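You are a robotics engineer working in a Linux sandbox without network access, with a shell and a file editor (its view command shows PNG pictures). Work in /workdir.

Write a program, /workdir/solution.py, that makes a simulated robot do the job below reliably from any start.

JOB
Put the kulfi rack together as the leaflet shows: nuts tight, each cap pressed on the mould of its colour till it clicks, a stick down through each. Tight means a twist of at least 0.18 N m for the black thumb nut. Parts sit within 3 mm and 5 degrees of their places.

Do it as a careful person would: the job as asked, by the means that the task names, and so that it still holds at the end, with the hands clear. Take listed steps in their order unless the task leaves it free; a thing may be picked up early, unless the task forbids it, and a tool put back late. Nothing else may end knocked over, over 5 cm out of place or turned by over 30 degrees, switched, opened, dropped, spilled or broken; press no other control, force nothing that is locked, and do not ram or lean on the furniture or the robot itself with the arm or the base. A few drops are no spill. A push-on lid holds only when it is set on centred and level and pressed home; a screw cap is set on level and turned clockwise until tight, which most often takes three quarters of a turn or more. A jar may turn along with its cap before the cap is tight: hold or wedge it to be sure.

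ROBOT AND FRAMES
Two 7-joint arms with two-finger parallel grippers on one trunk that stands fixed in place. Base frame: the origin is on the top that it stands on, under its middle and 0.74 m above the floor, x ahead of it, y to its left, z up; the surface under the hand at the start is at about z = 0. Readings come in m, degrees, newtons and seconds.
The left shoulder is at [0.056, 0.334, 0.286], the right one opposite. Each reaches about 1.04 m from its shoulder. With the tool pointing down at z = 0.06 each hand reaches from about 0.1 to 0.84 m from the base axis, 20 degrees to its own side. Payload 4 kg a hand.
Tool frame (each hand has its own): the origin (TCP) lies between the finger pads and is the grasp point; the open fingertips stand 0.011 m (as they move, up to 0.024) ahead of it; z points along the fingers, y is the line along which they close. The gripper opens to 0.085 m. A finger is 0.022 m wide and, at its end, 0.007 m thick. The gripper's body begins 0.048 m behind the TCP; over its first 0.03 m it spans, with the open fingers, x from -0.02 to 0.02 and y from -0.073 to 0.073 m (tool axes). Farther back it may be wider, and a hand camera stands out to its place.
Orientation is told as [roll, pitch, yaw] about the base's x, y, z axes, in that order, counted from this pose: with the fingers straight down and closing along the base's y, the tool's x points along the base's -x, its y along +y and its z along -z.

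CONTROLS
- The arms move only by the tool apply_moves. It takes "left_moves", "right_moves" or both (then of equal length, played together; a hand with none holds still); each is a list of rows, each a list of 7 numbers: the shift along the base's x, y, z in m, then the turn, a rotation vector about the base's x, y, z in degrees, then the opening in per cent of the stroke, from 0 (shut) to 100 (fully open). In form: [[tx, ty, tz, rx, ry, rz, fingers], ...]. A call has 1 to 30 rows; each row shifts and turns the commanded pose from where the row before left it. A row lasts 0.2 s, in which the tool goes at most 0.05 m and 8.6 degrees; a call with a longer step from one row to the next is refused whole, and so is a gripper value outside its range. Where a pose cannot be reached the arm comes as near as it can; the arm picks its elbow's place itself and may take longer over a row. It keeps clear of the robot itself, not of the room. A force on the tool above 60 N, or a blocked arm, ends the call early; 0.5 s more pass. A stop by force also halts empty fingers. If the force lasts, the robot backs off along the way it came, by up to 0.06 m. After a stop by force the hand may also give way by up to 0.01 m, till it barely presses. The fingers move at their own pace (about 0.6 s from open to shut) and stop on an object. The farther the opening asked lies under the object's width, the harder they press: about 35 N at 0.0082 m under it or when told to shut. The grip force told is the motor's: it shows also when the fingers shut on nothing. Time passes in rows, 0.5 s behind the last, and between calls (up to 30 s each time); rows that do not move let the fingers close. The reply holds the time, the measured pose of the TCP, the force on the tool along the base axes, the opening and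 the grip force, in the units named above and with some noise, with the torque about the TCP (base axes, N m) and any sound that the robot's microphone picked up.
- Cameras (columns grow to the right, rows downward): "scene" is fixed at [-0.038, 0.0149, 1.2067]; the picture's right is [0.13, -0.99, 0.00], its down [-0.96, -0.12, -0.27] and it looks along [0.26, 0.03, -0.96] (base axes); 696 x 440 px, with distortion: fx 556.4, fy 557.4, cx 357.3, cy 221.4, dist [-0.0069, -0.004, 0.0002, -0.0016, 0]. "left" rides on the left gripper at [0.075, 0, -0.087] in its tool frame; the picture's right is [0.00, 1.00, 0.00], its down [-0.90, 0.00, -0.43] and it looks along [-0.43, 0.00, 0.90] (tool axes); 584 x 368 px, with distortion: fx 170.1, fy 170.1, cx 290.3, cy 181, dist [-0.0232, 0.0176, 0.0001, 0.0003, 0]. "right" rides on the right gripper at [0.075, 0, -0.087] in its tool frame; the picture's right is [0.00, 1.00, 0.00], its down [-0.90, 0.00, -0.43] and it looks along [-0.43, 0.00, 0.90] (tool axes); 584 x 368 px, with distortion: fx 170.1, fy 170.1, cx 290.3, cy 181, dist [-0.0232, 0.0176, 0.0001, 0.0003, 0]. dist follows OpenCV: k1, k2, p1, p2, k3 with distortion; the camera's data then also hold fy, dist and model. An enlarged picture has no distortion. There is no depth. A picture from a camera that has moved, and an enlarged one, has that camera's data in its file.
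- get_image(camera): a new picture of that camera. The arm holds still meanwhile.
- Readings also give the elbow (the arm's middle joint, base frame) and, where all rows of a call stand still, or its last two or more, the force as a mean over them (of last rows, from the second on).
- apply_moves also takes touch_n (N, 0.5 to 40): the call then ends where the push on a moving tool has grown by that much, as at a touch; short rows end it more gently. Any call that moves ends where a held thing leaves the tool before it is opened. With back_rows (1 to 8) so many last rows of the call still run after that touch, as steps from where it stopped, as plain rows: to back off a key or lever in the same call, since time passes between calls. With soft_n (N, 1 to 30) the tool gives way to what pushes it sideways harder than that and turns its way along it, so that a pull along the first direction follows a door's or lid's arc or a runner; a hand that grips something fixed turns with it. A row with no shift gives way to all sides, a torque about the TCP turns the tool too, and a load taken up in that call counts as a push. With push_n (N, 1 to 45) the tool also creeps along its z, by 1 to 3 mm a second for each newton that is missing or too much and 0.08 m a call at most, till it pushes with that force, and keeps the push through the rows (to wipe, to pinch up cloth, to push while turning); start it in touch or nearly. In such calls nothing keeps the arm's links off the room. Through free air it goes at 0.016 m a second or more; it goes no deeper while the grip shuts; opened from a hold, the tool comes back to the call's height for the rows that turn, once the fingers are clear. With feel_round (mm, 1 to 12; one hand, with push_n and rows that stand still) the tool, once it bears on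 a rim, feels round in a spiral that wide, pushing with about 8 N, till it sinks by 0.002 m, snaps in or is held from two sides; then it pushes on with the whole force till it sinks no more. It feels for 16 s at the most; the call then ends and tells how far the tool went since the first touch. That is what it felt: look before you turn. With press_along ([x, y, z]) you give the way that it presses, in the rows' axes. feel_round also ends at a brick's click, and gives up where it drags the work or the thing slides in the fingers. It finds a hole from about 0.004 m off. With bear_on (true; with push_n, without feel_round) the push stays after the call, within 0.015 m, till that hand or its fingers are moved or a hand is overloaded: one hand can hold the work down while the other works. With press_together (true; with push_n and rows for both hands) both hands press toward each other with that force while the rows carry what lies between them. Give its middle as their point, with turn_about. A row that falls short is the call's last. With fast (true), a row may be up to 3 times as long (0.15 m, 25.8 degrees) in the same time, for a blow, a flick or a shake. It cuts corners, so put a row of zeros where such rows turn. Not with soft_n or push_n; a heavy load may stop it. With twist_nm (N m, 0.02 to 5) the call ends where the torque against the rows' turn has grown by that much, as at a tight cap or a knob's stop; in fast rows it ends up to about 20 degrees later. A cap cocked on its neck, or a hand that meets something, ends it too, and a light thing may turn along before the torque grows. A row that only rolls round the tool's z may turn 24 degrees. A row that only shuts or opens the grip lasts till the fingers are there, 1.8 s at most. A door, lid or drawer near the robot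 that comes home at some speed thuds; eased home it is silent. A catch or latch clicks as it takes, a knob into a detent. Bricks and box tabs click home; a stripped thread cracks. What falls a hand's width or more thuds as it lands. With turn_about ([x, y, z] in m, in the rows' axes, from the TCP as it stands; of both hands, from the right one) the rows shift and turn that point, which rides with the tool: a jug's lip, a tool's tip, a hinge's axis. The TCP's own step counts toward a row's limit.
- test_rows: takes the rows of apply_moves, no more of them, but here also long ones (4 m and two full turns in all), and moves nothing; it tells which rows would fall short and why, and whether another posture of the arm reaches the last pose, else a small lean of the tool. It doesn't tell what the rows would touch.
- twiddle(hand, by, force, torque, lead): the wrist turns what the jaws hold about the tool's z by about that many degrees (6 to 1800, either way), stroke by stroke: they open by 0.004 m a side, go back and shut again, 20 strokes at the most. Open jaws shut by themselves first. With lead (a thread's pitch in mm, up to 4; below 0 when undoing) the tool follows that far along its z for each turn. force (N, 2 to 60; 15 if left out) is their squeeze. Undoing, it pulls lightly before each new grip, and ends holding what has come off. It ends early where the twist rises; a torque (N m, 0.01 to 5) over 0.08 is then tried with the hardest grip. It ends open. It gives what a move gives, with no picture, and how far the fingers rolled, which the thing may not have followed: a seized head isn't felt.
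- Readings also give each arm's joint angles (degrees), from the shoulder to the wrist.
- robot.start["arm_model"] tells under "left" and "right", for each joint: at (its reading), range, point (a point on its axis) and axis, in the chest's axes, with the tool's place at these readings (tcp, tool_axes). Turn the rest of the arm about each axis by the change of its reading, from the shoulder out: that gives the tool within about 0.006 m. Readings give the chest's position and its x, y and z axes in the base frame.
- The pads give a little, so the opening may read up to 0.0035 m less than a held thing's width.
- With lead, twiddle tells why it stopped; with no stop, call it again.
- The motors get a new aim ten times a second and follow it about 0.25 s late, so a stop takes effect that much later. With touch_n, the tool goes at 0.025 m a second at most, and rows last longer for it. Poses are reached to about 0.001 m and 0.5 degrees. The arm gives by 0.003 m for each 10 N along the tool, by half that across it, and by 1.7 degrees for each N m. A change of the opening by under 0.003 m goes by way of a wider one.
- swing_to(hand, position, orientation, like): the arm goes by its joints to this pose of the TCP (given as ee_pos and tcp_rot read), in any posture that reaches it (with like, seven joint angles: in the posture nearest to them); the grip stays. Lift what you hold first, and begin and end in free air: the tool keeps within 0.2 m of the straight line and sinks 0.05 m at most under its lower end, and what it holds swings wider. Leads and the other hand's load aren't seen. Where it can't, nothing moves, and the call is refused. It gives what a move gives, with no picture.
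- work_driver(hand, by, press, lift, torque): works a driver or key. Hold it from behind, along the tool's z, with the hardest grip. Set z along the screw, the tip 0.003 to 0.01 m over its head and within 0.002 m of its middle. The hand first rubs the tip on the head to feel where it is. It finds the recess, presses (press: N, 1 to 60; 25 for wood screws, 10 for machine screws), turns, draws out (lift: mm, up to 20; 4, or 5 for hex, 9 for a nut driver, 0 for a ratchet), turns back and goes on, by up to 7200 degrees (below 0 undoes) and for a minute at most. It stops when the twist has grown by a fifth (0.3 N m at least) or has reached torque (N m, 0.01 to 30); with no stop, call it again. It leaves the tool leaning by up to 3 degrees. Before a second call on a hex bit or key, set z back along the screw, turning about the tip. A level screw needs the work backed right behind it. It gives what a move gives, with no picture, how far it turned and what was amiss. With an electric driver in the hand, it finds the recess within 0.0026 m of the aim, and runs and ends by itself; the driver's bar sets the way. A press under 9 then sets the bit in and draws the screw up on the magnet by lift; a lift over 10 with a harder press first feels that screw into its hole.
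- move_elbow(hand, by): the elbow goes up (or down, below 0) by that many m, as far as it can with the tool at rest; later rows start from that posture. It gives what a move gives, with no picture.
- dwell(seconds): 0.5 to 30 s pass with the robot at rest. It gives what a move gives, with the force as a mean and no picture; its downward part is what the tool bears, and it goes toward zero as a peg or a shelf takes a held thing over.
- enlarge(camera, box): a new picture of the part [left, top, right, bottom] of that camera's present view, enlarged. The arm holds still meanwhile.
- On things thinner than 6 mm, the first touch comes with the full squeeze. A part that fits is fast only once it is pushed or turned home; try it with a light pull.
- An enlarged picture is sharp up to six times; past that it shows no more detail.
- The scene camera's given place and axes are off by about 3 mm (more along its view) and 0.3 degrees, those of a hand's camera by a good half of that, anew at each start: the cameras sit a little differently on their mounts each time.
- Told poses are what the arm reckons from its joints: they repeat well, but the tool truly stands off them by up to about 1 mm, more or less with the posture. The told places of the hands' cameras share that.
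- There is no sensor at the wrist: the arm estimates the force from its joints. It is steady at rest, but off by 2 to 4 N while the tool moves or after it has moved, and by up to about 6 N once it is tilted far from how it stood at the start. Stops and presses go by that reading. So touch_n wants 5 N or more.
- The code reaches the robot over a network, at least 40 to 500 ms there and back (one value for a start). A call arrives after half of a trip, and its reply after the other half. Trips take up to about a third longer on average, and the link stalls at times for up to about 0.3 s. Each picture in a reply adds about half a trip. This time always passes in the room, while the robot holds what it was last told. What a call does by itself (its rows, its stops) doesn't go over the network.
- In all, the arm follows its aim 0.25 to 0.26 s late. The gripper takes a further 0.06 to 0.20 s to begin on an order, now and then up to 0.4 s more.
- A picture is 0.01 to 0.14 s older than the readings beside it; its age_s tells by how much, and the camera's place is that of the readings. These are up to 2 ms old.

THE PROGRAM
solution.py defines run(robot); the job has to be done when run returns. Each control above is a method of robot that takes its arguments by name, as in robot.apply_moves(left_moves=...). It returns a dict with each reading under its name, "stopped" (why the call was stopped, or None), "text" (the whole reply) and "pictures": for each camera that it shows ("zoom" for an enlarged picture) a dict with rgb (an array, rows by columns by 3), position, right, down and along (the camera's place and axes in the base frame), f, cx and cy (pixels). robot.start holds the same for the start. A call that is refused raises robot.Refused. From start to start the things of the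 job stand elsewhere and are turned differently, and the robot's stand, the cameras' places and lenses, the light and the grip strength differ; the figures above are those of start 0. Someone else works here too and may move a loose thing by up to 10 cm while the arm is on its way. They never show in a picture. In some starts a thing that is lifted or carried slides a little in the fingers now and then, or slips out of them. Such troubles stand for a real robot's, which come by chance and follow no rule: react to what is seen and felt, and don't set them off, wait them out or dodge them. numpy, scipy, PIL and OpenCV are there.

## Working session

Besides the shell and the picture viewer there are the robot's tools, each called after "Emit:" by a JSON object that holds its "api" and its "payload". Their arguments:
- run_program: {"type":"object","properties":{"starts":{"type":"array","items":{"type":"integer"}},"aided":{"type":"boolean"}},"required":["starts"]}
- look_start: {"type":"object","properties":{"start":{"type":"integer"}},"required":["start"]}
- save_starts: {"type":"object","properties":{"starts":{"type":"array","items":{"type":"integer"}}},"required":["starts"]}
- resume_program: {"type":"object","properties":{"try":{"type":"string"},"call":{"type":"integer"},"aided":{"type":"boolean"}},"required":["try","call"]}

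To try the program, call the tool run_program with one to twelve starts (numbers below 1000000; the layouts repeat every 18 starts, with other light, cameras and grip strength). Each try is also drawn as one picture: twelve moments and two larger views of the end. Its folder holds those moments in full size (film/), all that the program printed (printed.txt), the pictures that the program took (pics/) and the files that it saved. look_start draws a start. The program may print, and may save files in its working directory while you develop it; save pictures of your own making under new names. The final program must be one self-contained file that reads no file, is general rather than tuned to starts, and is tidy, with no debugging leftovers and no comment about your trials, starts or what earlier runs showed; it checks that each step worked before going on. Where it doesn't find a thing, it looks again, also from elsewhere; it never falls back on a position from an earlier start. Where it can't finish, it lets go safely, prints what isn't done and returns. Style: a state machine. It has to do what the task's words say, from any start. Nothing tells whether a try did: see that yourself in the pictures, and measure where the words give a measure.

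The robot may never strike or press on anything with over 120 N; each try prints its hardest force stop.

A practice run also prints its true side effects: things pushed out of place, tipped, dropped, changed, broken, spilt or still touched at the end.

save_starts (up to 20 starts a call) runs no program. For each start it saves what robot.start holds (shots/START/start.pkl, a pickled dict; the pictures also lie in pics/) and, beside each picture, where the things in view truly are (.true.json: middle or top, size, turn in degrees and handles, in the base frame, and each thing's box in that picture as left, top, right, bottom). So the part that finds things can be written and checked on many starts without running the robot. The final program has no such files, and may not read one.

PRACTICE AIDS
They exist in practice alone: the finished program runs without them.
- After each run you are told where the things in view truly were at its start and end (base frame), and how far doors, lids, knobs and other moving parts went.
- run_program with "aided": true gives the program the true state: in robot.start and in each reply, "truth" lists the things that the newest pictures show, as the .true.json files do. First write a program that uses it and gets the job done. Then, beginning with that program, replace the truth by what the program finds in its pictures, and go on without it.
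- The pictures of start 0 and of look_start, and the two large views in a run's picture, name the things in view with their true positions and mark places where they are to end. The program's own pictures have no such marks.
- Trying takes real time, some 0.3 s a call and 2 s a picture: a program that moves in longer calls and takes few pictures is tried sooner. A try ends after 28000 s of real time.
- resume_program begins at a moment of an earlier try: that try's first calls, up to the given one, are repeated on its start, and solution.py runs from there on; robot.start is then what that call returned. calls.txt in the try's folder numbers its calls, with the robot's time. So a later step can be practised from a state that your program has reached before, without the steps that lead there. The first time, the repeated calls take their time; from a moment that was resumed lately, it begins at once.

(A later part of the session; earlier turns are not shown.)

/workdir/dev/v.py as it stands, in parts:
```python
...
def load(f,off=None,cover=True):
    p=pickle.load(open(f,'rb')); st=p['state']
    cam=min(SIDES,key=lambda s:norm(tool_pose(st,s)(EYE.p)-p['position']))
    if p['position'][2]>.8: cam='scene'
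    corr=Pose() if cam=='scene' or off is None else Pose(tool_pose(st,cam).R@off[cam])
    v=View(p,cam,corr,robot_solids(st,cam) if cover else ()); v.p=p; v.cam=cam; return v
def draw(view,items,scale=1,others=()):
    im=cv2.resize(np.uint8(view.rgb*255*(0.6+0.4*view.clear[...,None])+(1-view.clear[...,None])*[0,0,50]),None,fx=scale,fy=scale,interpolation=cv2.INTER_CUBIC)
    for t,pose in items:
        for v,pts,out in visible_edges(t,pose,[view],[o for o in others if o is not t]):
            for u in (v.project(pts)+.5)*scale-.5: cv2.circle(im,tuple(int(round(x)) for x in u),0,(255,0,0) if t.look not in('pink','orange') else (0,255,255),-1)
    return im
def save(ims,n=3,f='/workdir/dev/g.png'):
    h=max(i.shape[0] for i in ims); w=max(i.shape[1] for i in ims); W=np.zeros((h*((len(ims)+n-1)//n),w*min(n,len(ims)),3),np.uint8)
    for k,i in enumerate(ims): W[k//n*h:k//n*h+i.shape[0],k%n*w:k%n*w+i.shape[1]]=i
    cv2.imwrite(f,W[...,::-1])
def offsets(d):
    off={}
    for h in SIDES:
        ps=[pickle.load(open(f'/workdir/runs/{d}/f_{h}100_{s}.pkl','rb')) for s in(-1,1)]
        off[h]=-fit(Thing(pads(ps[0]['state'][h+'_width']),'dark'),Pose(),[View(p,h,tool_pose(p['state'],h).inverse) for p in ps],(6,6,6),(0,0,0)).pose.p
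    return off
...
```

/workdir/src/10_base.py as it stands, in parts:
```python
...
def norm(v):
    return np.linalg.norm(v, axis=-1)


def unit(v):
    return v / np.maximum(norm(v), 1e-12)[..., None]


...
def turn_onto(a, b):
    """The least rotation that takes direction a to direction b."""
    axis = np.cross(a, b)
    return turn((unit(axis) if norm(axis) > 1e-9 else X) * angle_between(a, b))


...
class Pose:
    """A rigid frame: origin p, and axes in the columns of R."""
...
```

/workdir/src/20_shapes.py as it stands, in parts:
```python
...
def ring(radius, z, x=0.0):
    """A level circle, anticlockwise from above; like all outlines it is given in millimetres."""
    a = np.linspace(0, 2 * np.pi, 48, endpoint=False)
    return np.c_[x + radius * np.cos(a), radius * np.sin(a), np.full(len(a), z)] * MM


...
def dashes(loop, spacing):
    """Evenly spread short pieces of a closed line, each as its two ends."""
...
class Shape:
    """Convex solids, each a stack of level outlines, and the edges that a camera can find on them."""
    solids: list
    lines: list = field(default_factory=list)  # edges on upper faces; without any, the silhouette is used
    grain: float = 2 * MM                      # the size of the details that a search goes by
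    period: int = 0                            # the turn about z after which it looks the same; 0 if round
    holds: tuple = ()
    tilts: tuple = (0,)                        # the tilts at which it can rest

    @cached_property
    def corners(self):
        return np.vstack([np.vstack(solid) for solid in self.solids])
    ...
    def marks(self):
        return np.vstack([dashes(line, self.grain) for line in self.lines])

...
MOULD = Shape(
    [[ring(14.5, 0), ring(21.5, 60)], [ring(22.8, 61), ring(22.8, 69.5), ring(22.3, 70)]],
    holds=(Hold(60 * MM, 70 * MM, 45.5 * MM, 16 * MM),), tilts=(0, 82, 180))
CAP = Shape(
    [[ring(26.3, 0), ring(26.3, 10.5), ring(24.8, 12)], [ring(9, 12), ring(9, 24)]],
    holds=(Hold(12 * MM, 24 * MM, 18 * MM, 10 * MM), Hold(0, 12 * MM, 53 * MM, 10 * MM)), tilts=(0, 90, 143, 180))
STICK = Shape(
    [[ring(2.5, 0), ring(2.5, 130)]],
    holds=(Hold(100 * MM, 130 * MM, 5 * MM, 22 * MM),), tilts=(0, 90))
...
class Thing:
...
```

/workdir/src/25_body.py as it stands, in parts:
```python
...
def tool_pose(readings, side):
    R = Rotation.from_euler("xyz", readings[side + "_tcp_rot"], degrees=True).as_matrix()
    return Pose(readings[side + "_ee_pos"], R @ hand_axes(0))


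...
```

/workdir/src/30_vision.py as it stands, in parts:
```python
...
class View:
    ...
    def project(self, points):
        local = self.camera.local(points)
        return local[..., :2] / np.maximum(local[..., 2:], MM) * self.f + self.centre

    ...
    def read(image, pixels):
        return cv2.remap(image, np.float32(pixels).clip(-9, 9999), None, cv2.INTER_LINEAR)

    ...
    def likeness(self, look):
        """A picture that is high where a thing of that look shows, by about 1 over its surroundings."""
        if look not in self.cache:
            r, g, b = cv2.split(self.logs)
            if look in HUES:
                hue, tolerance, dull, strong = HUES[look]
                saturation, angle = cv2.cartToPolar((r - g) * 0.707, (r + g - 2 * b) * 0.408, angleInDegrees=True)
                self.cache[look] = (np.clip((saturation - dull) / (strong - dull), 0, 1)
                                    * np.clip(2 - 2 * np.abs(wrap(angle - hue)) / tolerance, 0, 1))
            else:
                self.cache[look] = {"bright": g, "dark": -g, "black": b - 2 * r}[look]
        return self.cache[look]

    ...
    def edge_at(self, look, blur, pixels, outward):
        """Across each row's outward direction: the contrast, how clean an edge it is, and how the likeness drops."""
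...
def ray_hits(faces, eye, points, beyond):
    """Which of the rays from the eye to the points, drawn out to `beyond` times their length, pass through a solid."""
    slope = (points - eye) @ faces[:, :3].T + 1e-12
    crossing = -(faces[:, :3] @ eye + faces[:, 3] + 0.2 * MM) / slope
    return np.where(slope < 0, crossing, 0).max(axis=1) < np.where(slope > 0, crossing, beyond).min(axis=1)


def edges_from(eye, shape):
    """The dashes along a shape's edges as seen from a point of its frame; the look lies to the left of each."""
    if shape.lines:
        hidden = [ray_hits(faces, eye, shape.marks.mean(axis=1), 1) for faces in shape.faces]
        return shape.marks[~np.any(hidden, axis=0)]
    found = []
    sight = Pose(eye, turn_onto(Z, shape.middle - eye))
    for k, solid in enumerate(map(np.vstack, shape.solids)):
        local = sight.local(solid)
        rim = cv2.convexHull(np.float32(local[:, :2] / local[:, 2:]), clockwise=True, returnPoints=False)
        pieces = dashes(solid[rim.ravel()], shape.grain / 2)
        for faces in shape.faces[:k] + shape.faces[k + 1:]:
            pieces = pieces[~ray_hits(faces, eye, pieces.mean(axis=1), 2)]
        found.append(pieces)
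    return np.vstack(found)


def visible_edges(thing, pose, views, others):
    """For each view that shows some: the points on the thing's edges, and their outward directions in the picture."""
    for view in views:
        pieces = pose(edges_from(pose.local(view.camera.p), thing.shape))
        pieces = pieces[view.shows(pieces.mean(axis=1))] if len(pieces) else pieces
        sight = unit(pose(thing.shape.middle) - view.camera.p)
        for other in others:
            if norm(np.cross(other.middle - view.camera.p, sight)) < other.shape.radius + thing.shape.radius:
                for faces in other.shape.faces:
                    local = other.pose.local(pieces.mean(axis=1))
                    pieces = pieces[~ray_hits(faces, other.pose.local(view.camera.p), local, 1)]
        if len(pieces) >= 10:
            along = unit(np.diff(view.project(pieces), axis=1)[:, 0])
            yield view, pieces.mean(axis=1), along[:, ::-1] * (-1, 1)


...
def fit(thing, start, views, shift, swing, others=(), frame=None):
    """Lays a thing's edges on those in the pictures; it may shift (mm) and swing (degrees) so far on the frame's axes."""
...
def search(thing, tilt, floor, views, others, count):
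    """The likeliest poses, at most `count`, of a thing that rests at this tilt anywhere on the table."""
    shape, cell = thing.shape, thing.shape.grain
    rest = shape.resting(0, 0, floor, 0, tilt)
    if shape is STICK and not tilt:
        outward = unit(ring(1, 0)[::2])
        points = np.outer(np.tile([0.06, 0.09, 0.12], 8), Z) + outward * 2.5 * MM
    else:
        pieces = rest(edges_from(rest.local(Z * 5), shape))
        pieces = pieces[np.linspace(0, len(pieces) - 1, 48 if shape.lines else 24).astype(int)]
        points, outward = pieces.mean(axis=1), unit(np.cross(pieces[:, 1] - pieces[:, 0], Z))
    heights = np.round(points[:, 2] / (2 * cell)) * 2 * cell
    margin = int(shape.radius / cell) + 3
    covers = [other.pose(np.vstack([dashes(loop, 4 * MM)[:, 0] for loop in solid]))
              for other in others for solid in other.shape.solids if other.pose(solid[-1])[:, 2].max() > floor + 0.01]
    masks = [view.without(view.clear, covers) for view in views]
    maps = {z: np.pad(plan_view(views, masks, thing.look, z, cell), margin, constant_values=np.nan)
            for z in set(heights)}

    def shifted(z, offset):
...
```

View /workdir/dev/g.png

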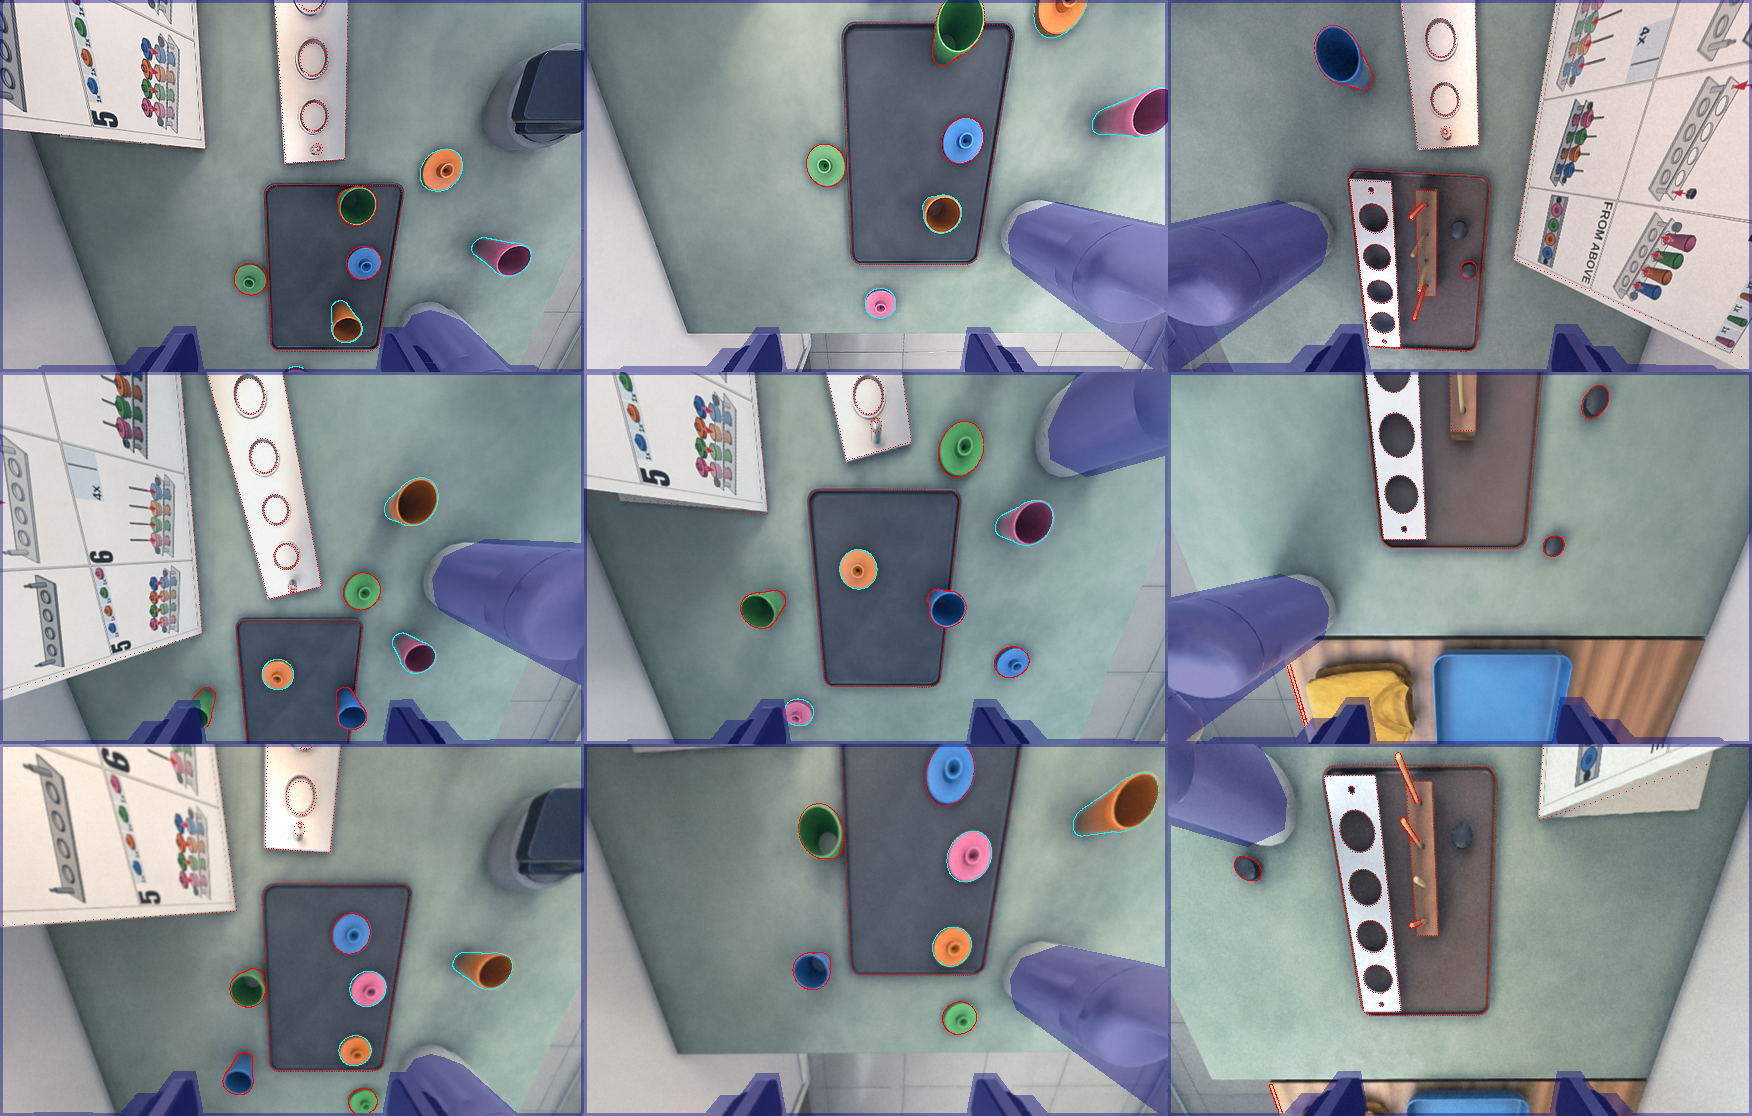

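```bash
cd /workdir && cat > dev/t4.py <<'EOF'
exec(open('/workdir/dev/v.py').read())
off=offsets('009_start12')
def tune(name,mk,q,steps,sets):
    q=np.array(q,float)
    ev=lambda q:[fit(Thing(mk(*q),look),p,vs,(sh,sh,sz),(.5,.5,0)) for look,p,vs,sh,sz in sets]
    sc=lambda q:np.mean([m.support for m in ev(q)])
    best=sc(q); print(name,'start',best)
    for it in range(3):
        for k,st in enumerate(steps):
            for d in(-1,1):
                while True:
                    r=q.copy(); r[k]+=d*st; s=sc(r)
                    if s>best+2e-4: q,best=r,s
                    else: break
    ms=ev(q); print(q,best,[(round(m.support,2),((m.pose.p-s[1].p)/MM).round(1)) for m,s in zip(ms,sets)])
    return [draw(s[2][0],[(Thing(mk(*q),s[0]),m.pose)]) for m,s in zip(ms,sets)]
def grp(pre,name):
    vs=[load(f,off) for f in sorted(glob.glob(f'runs/009_start12/{pre}?.pkl'))]
    ts=[t for t in vs[0].p['truth'] if name in t['name']]; t=min(ts,key=lambda t:norm(vs[0].project(np.array(t['centre']))-[292,184]))
    print(pre,t); return t['name'].split()[0],Pose([*t['centre'][:2],t['foot_top_z'][0]]),vs,4,1
def held(f,look,z):
    v=load(f,off); T=tool_pose(v.p['state'],v.cam); return look,Pose(T.p-Z*z),[v],5,8
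v=load('runs/012_start12/m1.pkl'); print(v.p['state']['left_ee_pos'],[t for t in v.p['truth'] if 'orange k' in t['name']])
v=load('runs/012_start12/m3.pkl'); print(v.p['state']['left_ee_pos'],[t for t in v.p['truth'] if 'orange m' in t['name']])
ims=tune('mould',lambda a,b,c,d,e:Shape([[ring(a,0),ring(b,c)],[ring(d,c),ring(e,69.5),ring(e-.5,70)]]),(14.5,21.5,60,22.8,22.8),(.15,.15,1,.15,.15),[grp('oi','kulfi mould'),held('runs/012_start12/m1.pkl','orange',.072),held('runs/012_start12/m2.pkl','orange',.072)])
ims+=tune('nut',lambda a,b,c:Shape([[ring(a,b),ring(a,c),ring(a-1,c+1)],[ring(7,0),ring(7,b)]]),(12.6,6,17),(.1,.3,.3),[grp('n','nut'),held('runs/010_start12/n1.pkl','black',.03)])
ims+=tune('cap',lambda a,b,c:Shape([[ring(a-.3,0),ring(a,.3),ring(a,b),ring(a-c,b+c)],[ring(9,12),ring(9,24)]]),(26.3,10.5,1.5),(.1,.3,.3),[grp('gp','cap'),held('runs/012_start12/m3.pkl','orange',.024)])[1:]
save(ims)
EOF
python3 dev/t4.py
```

```text
[0.2773, 0.3185, 0.1846] [{'name': 'orange kulfi mould', 'centre': [0.278, 0.32, 0.145], 'size': [0.046, 0.045, 0.07], 'yaw': 175.0, 'tilt': 0, 'foot_top_z': [0.11, 0.18]}]
[0.3532, -0.0565, 0.1493] [{'name': 'orange mould cap', 'centre': [0.353, -0.057, 0.138], 'size': [0.053, 0.052, 0.024], 'yaw': -23.0, 'tilt': 1, 'foot_top_z': [0.126, 0.151]}]
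oi {'name': 'orange kulfi mould', 'centre': [0.278, 0.32, 0.039], 'size': [0.046, 0.045, 0.07], 'yaw': 176.0, 'tilt': 0, 'foot_top_z': [0.004, 0.074]}
mould start 0.4586014869517778
[14.2 22.1 60.  22.8 22.8] 0.4920340530950121 [(np.float64(0.49), array([-0.9, -0.4,  0.1])), (np.float64(0.54), array([ 0.3,  1.8, -5.3])), (np.float64(0.44), array([ 0.2,  2.2, -4.9]))]
n {'name': 'black thumb nut', 'centre': [0.272, -0.148, 0.009], 'size': [0.026, 0.026, 0.018], 'yaw': -59.0, 'tilt': 0, 'foot_top_z': [0.0, 0.018]}
nut start 0.5631898856787779
[12.6  6.6 17. ] 0.5672269196178761 [(np.float64(0.51), array([ 0.5, -1.3,  0. ])), (np.float64(0.62), array([-0.8, -0.9, -0.7]))]
gp {'name': 'green mould cap', 'centre': [0.508, 0.238, 0.012], 'size': [0.053, 0.052, 0.024], 'yaw': -62.0, 'tilt': 0, 'foot_top_z': [0.0, 0.024]}
cap start 0.5408461313210593
[26.4 10.8  0.9] 0.5511922444365009 [(np.float64(0.59), array([-0.9, -0.6, -0.2])), (np.float64(0.51), array([ 0.6, -0. ,  0.2]))]
```

View /workdir/dev/g.png

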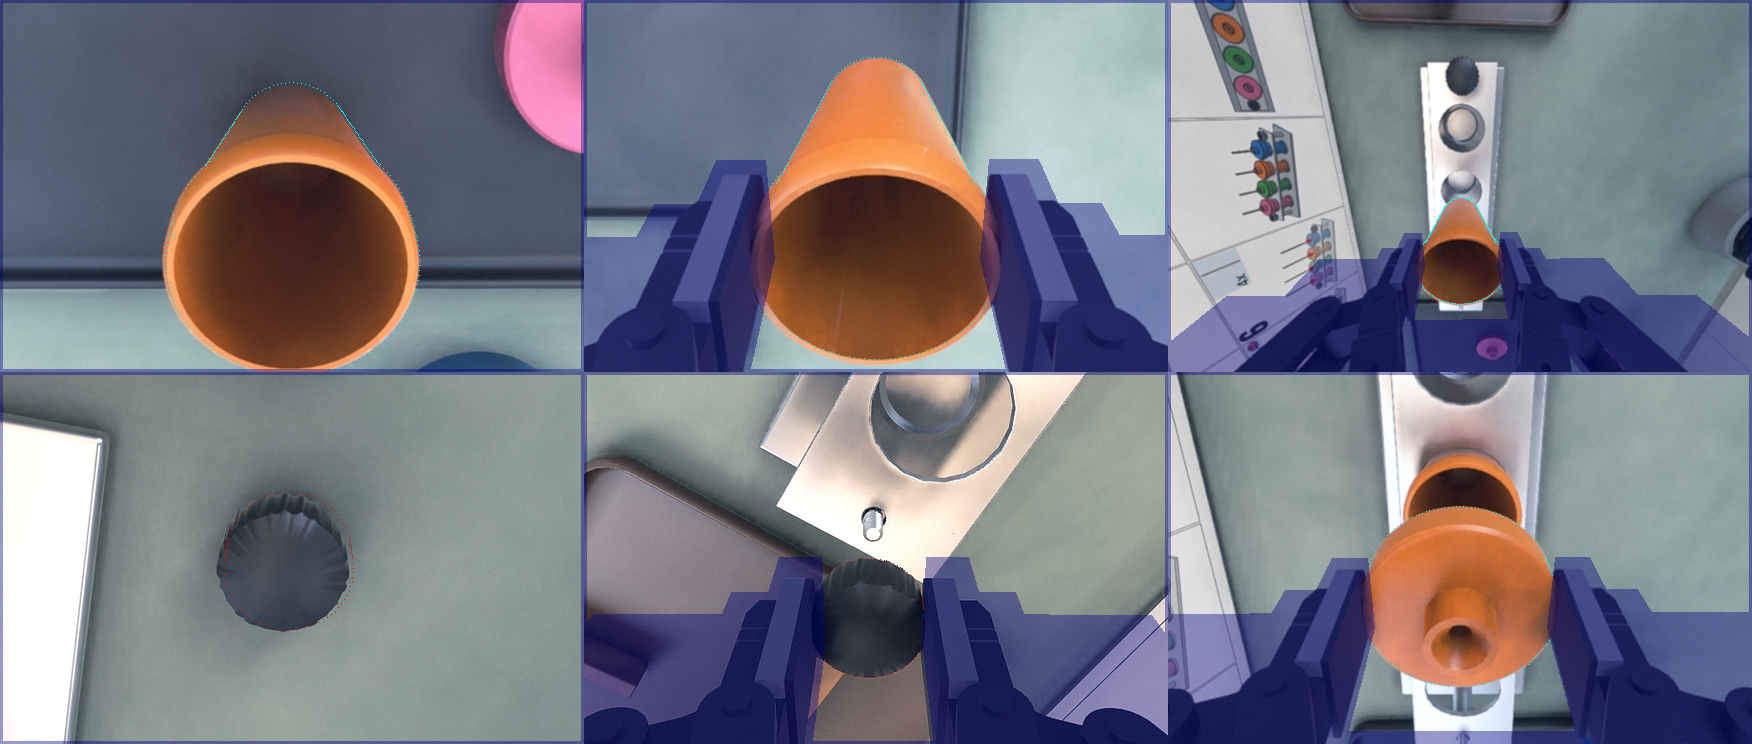

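```bash
cd /workdir && python3 - <<'EOF'
s=open('src/30_vision.py').read()
a=s.index('def edges_from'); b=s.index('def visible_edges')
s=s[:a]+'''def marks_from(eye, shape):
    """The dashes of a shape's lines that show from a point of its frame; the look lies to the left of each."""
    hidden = [ray_hits(faces, eye, shape.marks.mean(axis=1), 1) for faces in shape.faces]
    return shape.marks[~np.any(hidden, axis=0)]


def silhouette_from(eye, shape):
    """The dashes along a round shape's silhouette; flat shapes go by their lines alone."""
    found = [np.zeros((0, 2, 3))]
    sight = Pose(eye, turn_onto(Z, shape.middle - eye))
    for k, solid in enumerate([] if shape.period else map(np.vstack, shape.solids)):
        local = sight.local(solid)
        rim = cv2.convexHull(np.float32(local[:, :2] / local[:, 2:]), clockwise=True, returnPoints=False)
        pieces = dashes(solid[rim.ravel()], shape.grain / 2)
        for faces in shape.faces[:k] + shape.faces[k + 1:]:
            pieces = pieces[~ray_hits(faces, eye, pieces.mean(axis=1), 2)]
        found.append(pieces)
    return np.vstack(found)


'''+s[b:]
s=s.replace('''        pieces = pose(edges_from(pose.local(view.camera.p), thing.shape))
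''','''        eye = pose.local(view.camera.p)
        pieces = pose(np.vstack([marks_from(eye, thing.shape), silhouette_from(eye, thing.shape)]))
''')
a=s.index('    if shape is STICK and not tilt:'); b=s.index('    heights = ')
s=s[:a]+'''    pieces = rest((marks_from if shape.period else silhouette_from)(rest.local(Z * 5), shape))
    pieces = pieces[np.linspace(0, len(pieces) - 1, 48 if shape.period else 24).astype(int)]
    points, outward = pieces.mean(axis=1), unit(np.cross(pieces[:, 1] - pieces[:, 0], Z))
'''+s[b:]
s=s.replace('''/ tolerance, 0, 1))''','''/ tolerance, 0, 1)
                                    * (0.4 + np.exp(cv2.max(cv2.max(r, g), b))))''')
s=s.replace('"black": b - 2 * r}','"black": 2 * np.clip(b - r, -0.3, 0.15) - g}')
open('src/30_vision.py','w').write(s)
s=open('src/20_shapes.py').read()
s=s.replace("return np.vstack([dashes(line, self.grain) for line in self.lines])","return np.vstack([np.zeros((0, 2, 3))] + [dashes(line, self.grain) for line in self.lines])")
s=s.replace("  # edges on upper faces; without any, the silhouette is used","  # edges on its upper faces")
s=s.replace("[[ring(14.5, 0), ring(21.5, 60)], [ring(22.8, 61), ring(22.8, 69.5), ring(22.3, 70)]],","[[ring(14.5, 0), ring(21.5, 60)], [ring(22.8, 60), ring(22.8, 69.5), ring(22.3, 70)]], [ring(20.8, 70)[::-1]],")
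open('src/20_shapes.py','w').write(s)
s=open('dev/t4.py').read()
s=s.replace("print(pre,t); return t['name'].split()[0],Pose([*t['centre'][:2],t['foot_top_z'][0]]),vs,4,1","return [(t['name'].split()[0],Pose([*t['centre'][:2],t['foot_top_z'][0]]),[v],4,1) for v in vs]").replace("[grp(","[*grp(")
s=s.replace("ring(e-.5,70)]]),(14.5,21.5,60,22.8,22.8),(.15,.15,1,.15,.15)","ring(e-.5,70)]],[ring(f,70)[::-1]]),(14.5,21.5,60,22.8,22.8,20.8),(.15,.15,1,.15,.15,.1)").replace("a,b,c,d,e:","a,b,c,d,e,f:").replace("(round(m.support,2),","(round(float(m.support),2),").replace(".072",".0745")
s=s.replace("save(ims)","""
look,p,vs,_,_=held('runs/012_start12/m3.pkl','orange',.024); t=Thing(CAP,look); m=fit(t,p,vs,(4,4,4),(3,3,0))
for v,pts,out in visible_edges(t,m.pose,vs,()):
    px=v.project(pts)[:,None]+out[:,None]*np.arange(-4,5)[:,None]
    for x in v.edge_at(look,.5,px,out): print(x[::25].round(2))
""")
open('dev/t4.py','w').write(s)
EOF
python3 dev/t4.py
```

```text
[0.2773, 0.3185, 0.1846] [{'name': 'orange kulfi mould', 'centre': [0.278, 0.32, 0.145], 'size': [0.046, 0.045, 0.07], 'yaw': 175.0, 'tilt': 0, 'foot_top_z': [0.11, 0.18]}]
[0.3532, -0.0565, 0.1493] [{'name': 'orange mould cap', 'centre': [0.353, -0.057, 0.138], 'size': [0.053, 0.052, 0.024], 'yaw': -23.0, 'tilt': 1, 'foot_top_z': [0.126, 0.151]}]
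mould start 0.5204906755759472
[14.2  22.25 61.   22.95 22.8  20.8 ] 0.5533829979453256 [(0.53, array([-0.9,  0. ,  0.1])), (0.62, array([-0.1, -0.3, -0. ])), (0.51, array([-1.6, -0.3,  0. ])), (0.7, array([-1.1, -0.3,  0.4])), (0.53, array([ 0.3,  1.3, -1. ])), (0.42, array([ 0.2,  2.3, -2.2]))]
nut start 0.5168280393297585
[12.7  5.7 17. ] 0.5242780181572058 [(0.51, array([ 1.5, -0.8, -0. ])), (0.55, array([ 0.3, -0.1,  0.1])), (0.48, array([-0.6, -1.4,  0.1])), (0.46, array([-0.6, -1.8, -0.1])), (0.62, array([-0. , -2.2, -2.6]))]
cap start 0.6181610851842004
[26.4 10.5  1.2] 0.6216690860359215 [(0.53, array([-0.7,  0.2,  0. ])), (0.66, array([-1.2, -1. , -0.1])), (0.62, array([-1.5, -0.6, -0.1])), (0.74, array([-1.2, -0.5, -0.1])), (0.56, array([ 0.6, -0.2,  0.7]))]
[[0.02 0.05 0.12 0.21 0.29 0.36 0.35 0.25 0.1 ]
 [0.01 0.02 0.1  0.32 0.52 0.43 0.14 0.03 0.03]
 [0.01 0.02 0.08 0.24 0.36 0.26 0.1  0.02 0.01]
 [0.02 0.04 0.09 0.14 0.17 0.15 0.1  0.04 0.01]
 [0.02 0.05 0.17 0.36 0.47 0.37 0.17 0.06 0.02]
 [0.02 0.07 0.2  0.37 0.4  0.25 0.13 0.13 0.11]]
[[0.   0.   0.53 0.73 0.07 0.   0.   0.   0.  ]
 [0.3  0.42 0.82 0.94 0.96 0.95 0.8  0.   0.  ]
 [0.   0.29 0.77 0.91 0.94 0.93 0.74 0.   0.  ]
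 [0.   0.   0.53 0.76 0.84 0.84 0.78 0.59 0.26]
 [0.42 0.7  0.89 0.95 0.96 0.95 0.89 0.69 0.24]
 [0.   0.63 0.88 0.93 0.89 0.   0.   0.   0.  ]]
[[0.33 0.82 0.93 0.95 0.93 0.85 0.55 0.19 0.04]
 [0.65 0.78 0.82 0.78 0.64 0.71 0.8  0.79 0.53]
 [0.62 0.74 0.77 0.65 0.36 0.6  0.7  0.67 0.55]
 [0.29 0.38 0.31 0.15 0.03 0.   0.   0.   0.  ]
 [0.46 0.72 0.78 0.71 0.47 0.14 0.01 0.   0.  ]
 [0.79 0.92 0.94 0.92 0.82 0.41 0.03 0.   0.  ]]
```

```bash
cd /workdir; ls; ls src dev runs | head -100; wc -l src/*
```

```text
dev
pics
runs
shots
solution.py
src
start0
dev:
ba.py
ba1.py
collect.py
g.png
g2.png
grid.py
kin0.py
lib0.py
m0.png
m1.png
m2.png
mont.py
q.pkl
room.py
t1.py
t2.py
t3.py
t4.py
v.py

runs:
002_start1
003_start5
004_start12
006_start12
007_start12
008_start12
009_start12
010_start12
011_start12
012_start12
013_start12
014_start12
015_start12
016_start11
016_start3
016_start4
016_start6
017_start11

src:
10_base.py
20_shapes.py
25_body.py
30_vision.py
40_table.py
   97 src/10_base.py
  166 src/20_shapes.py
   61 src/25_body.py
  252 src/30_vision.py
  107 src/40_table.py
  683 total
```

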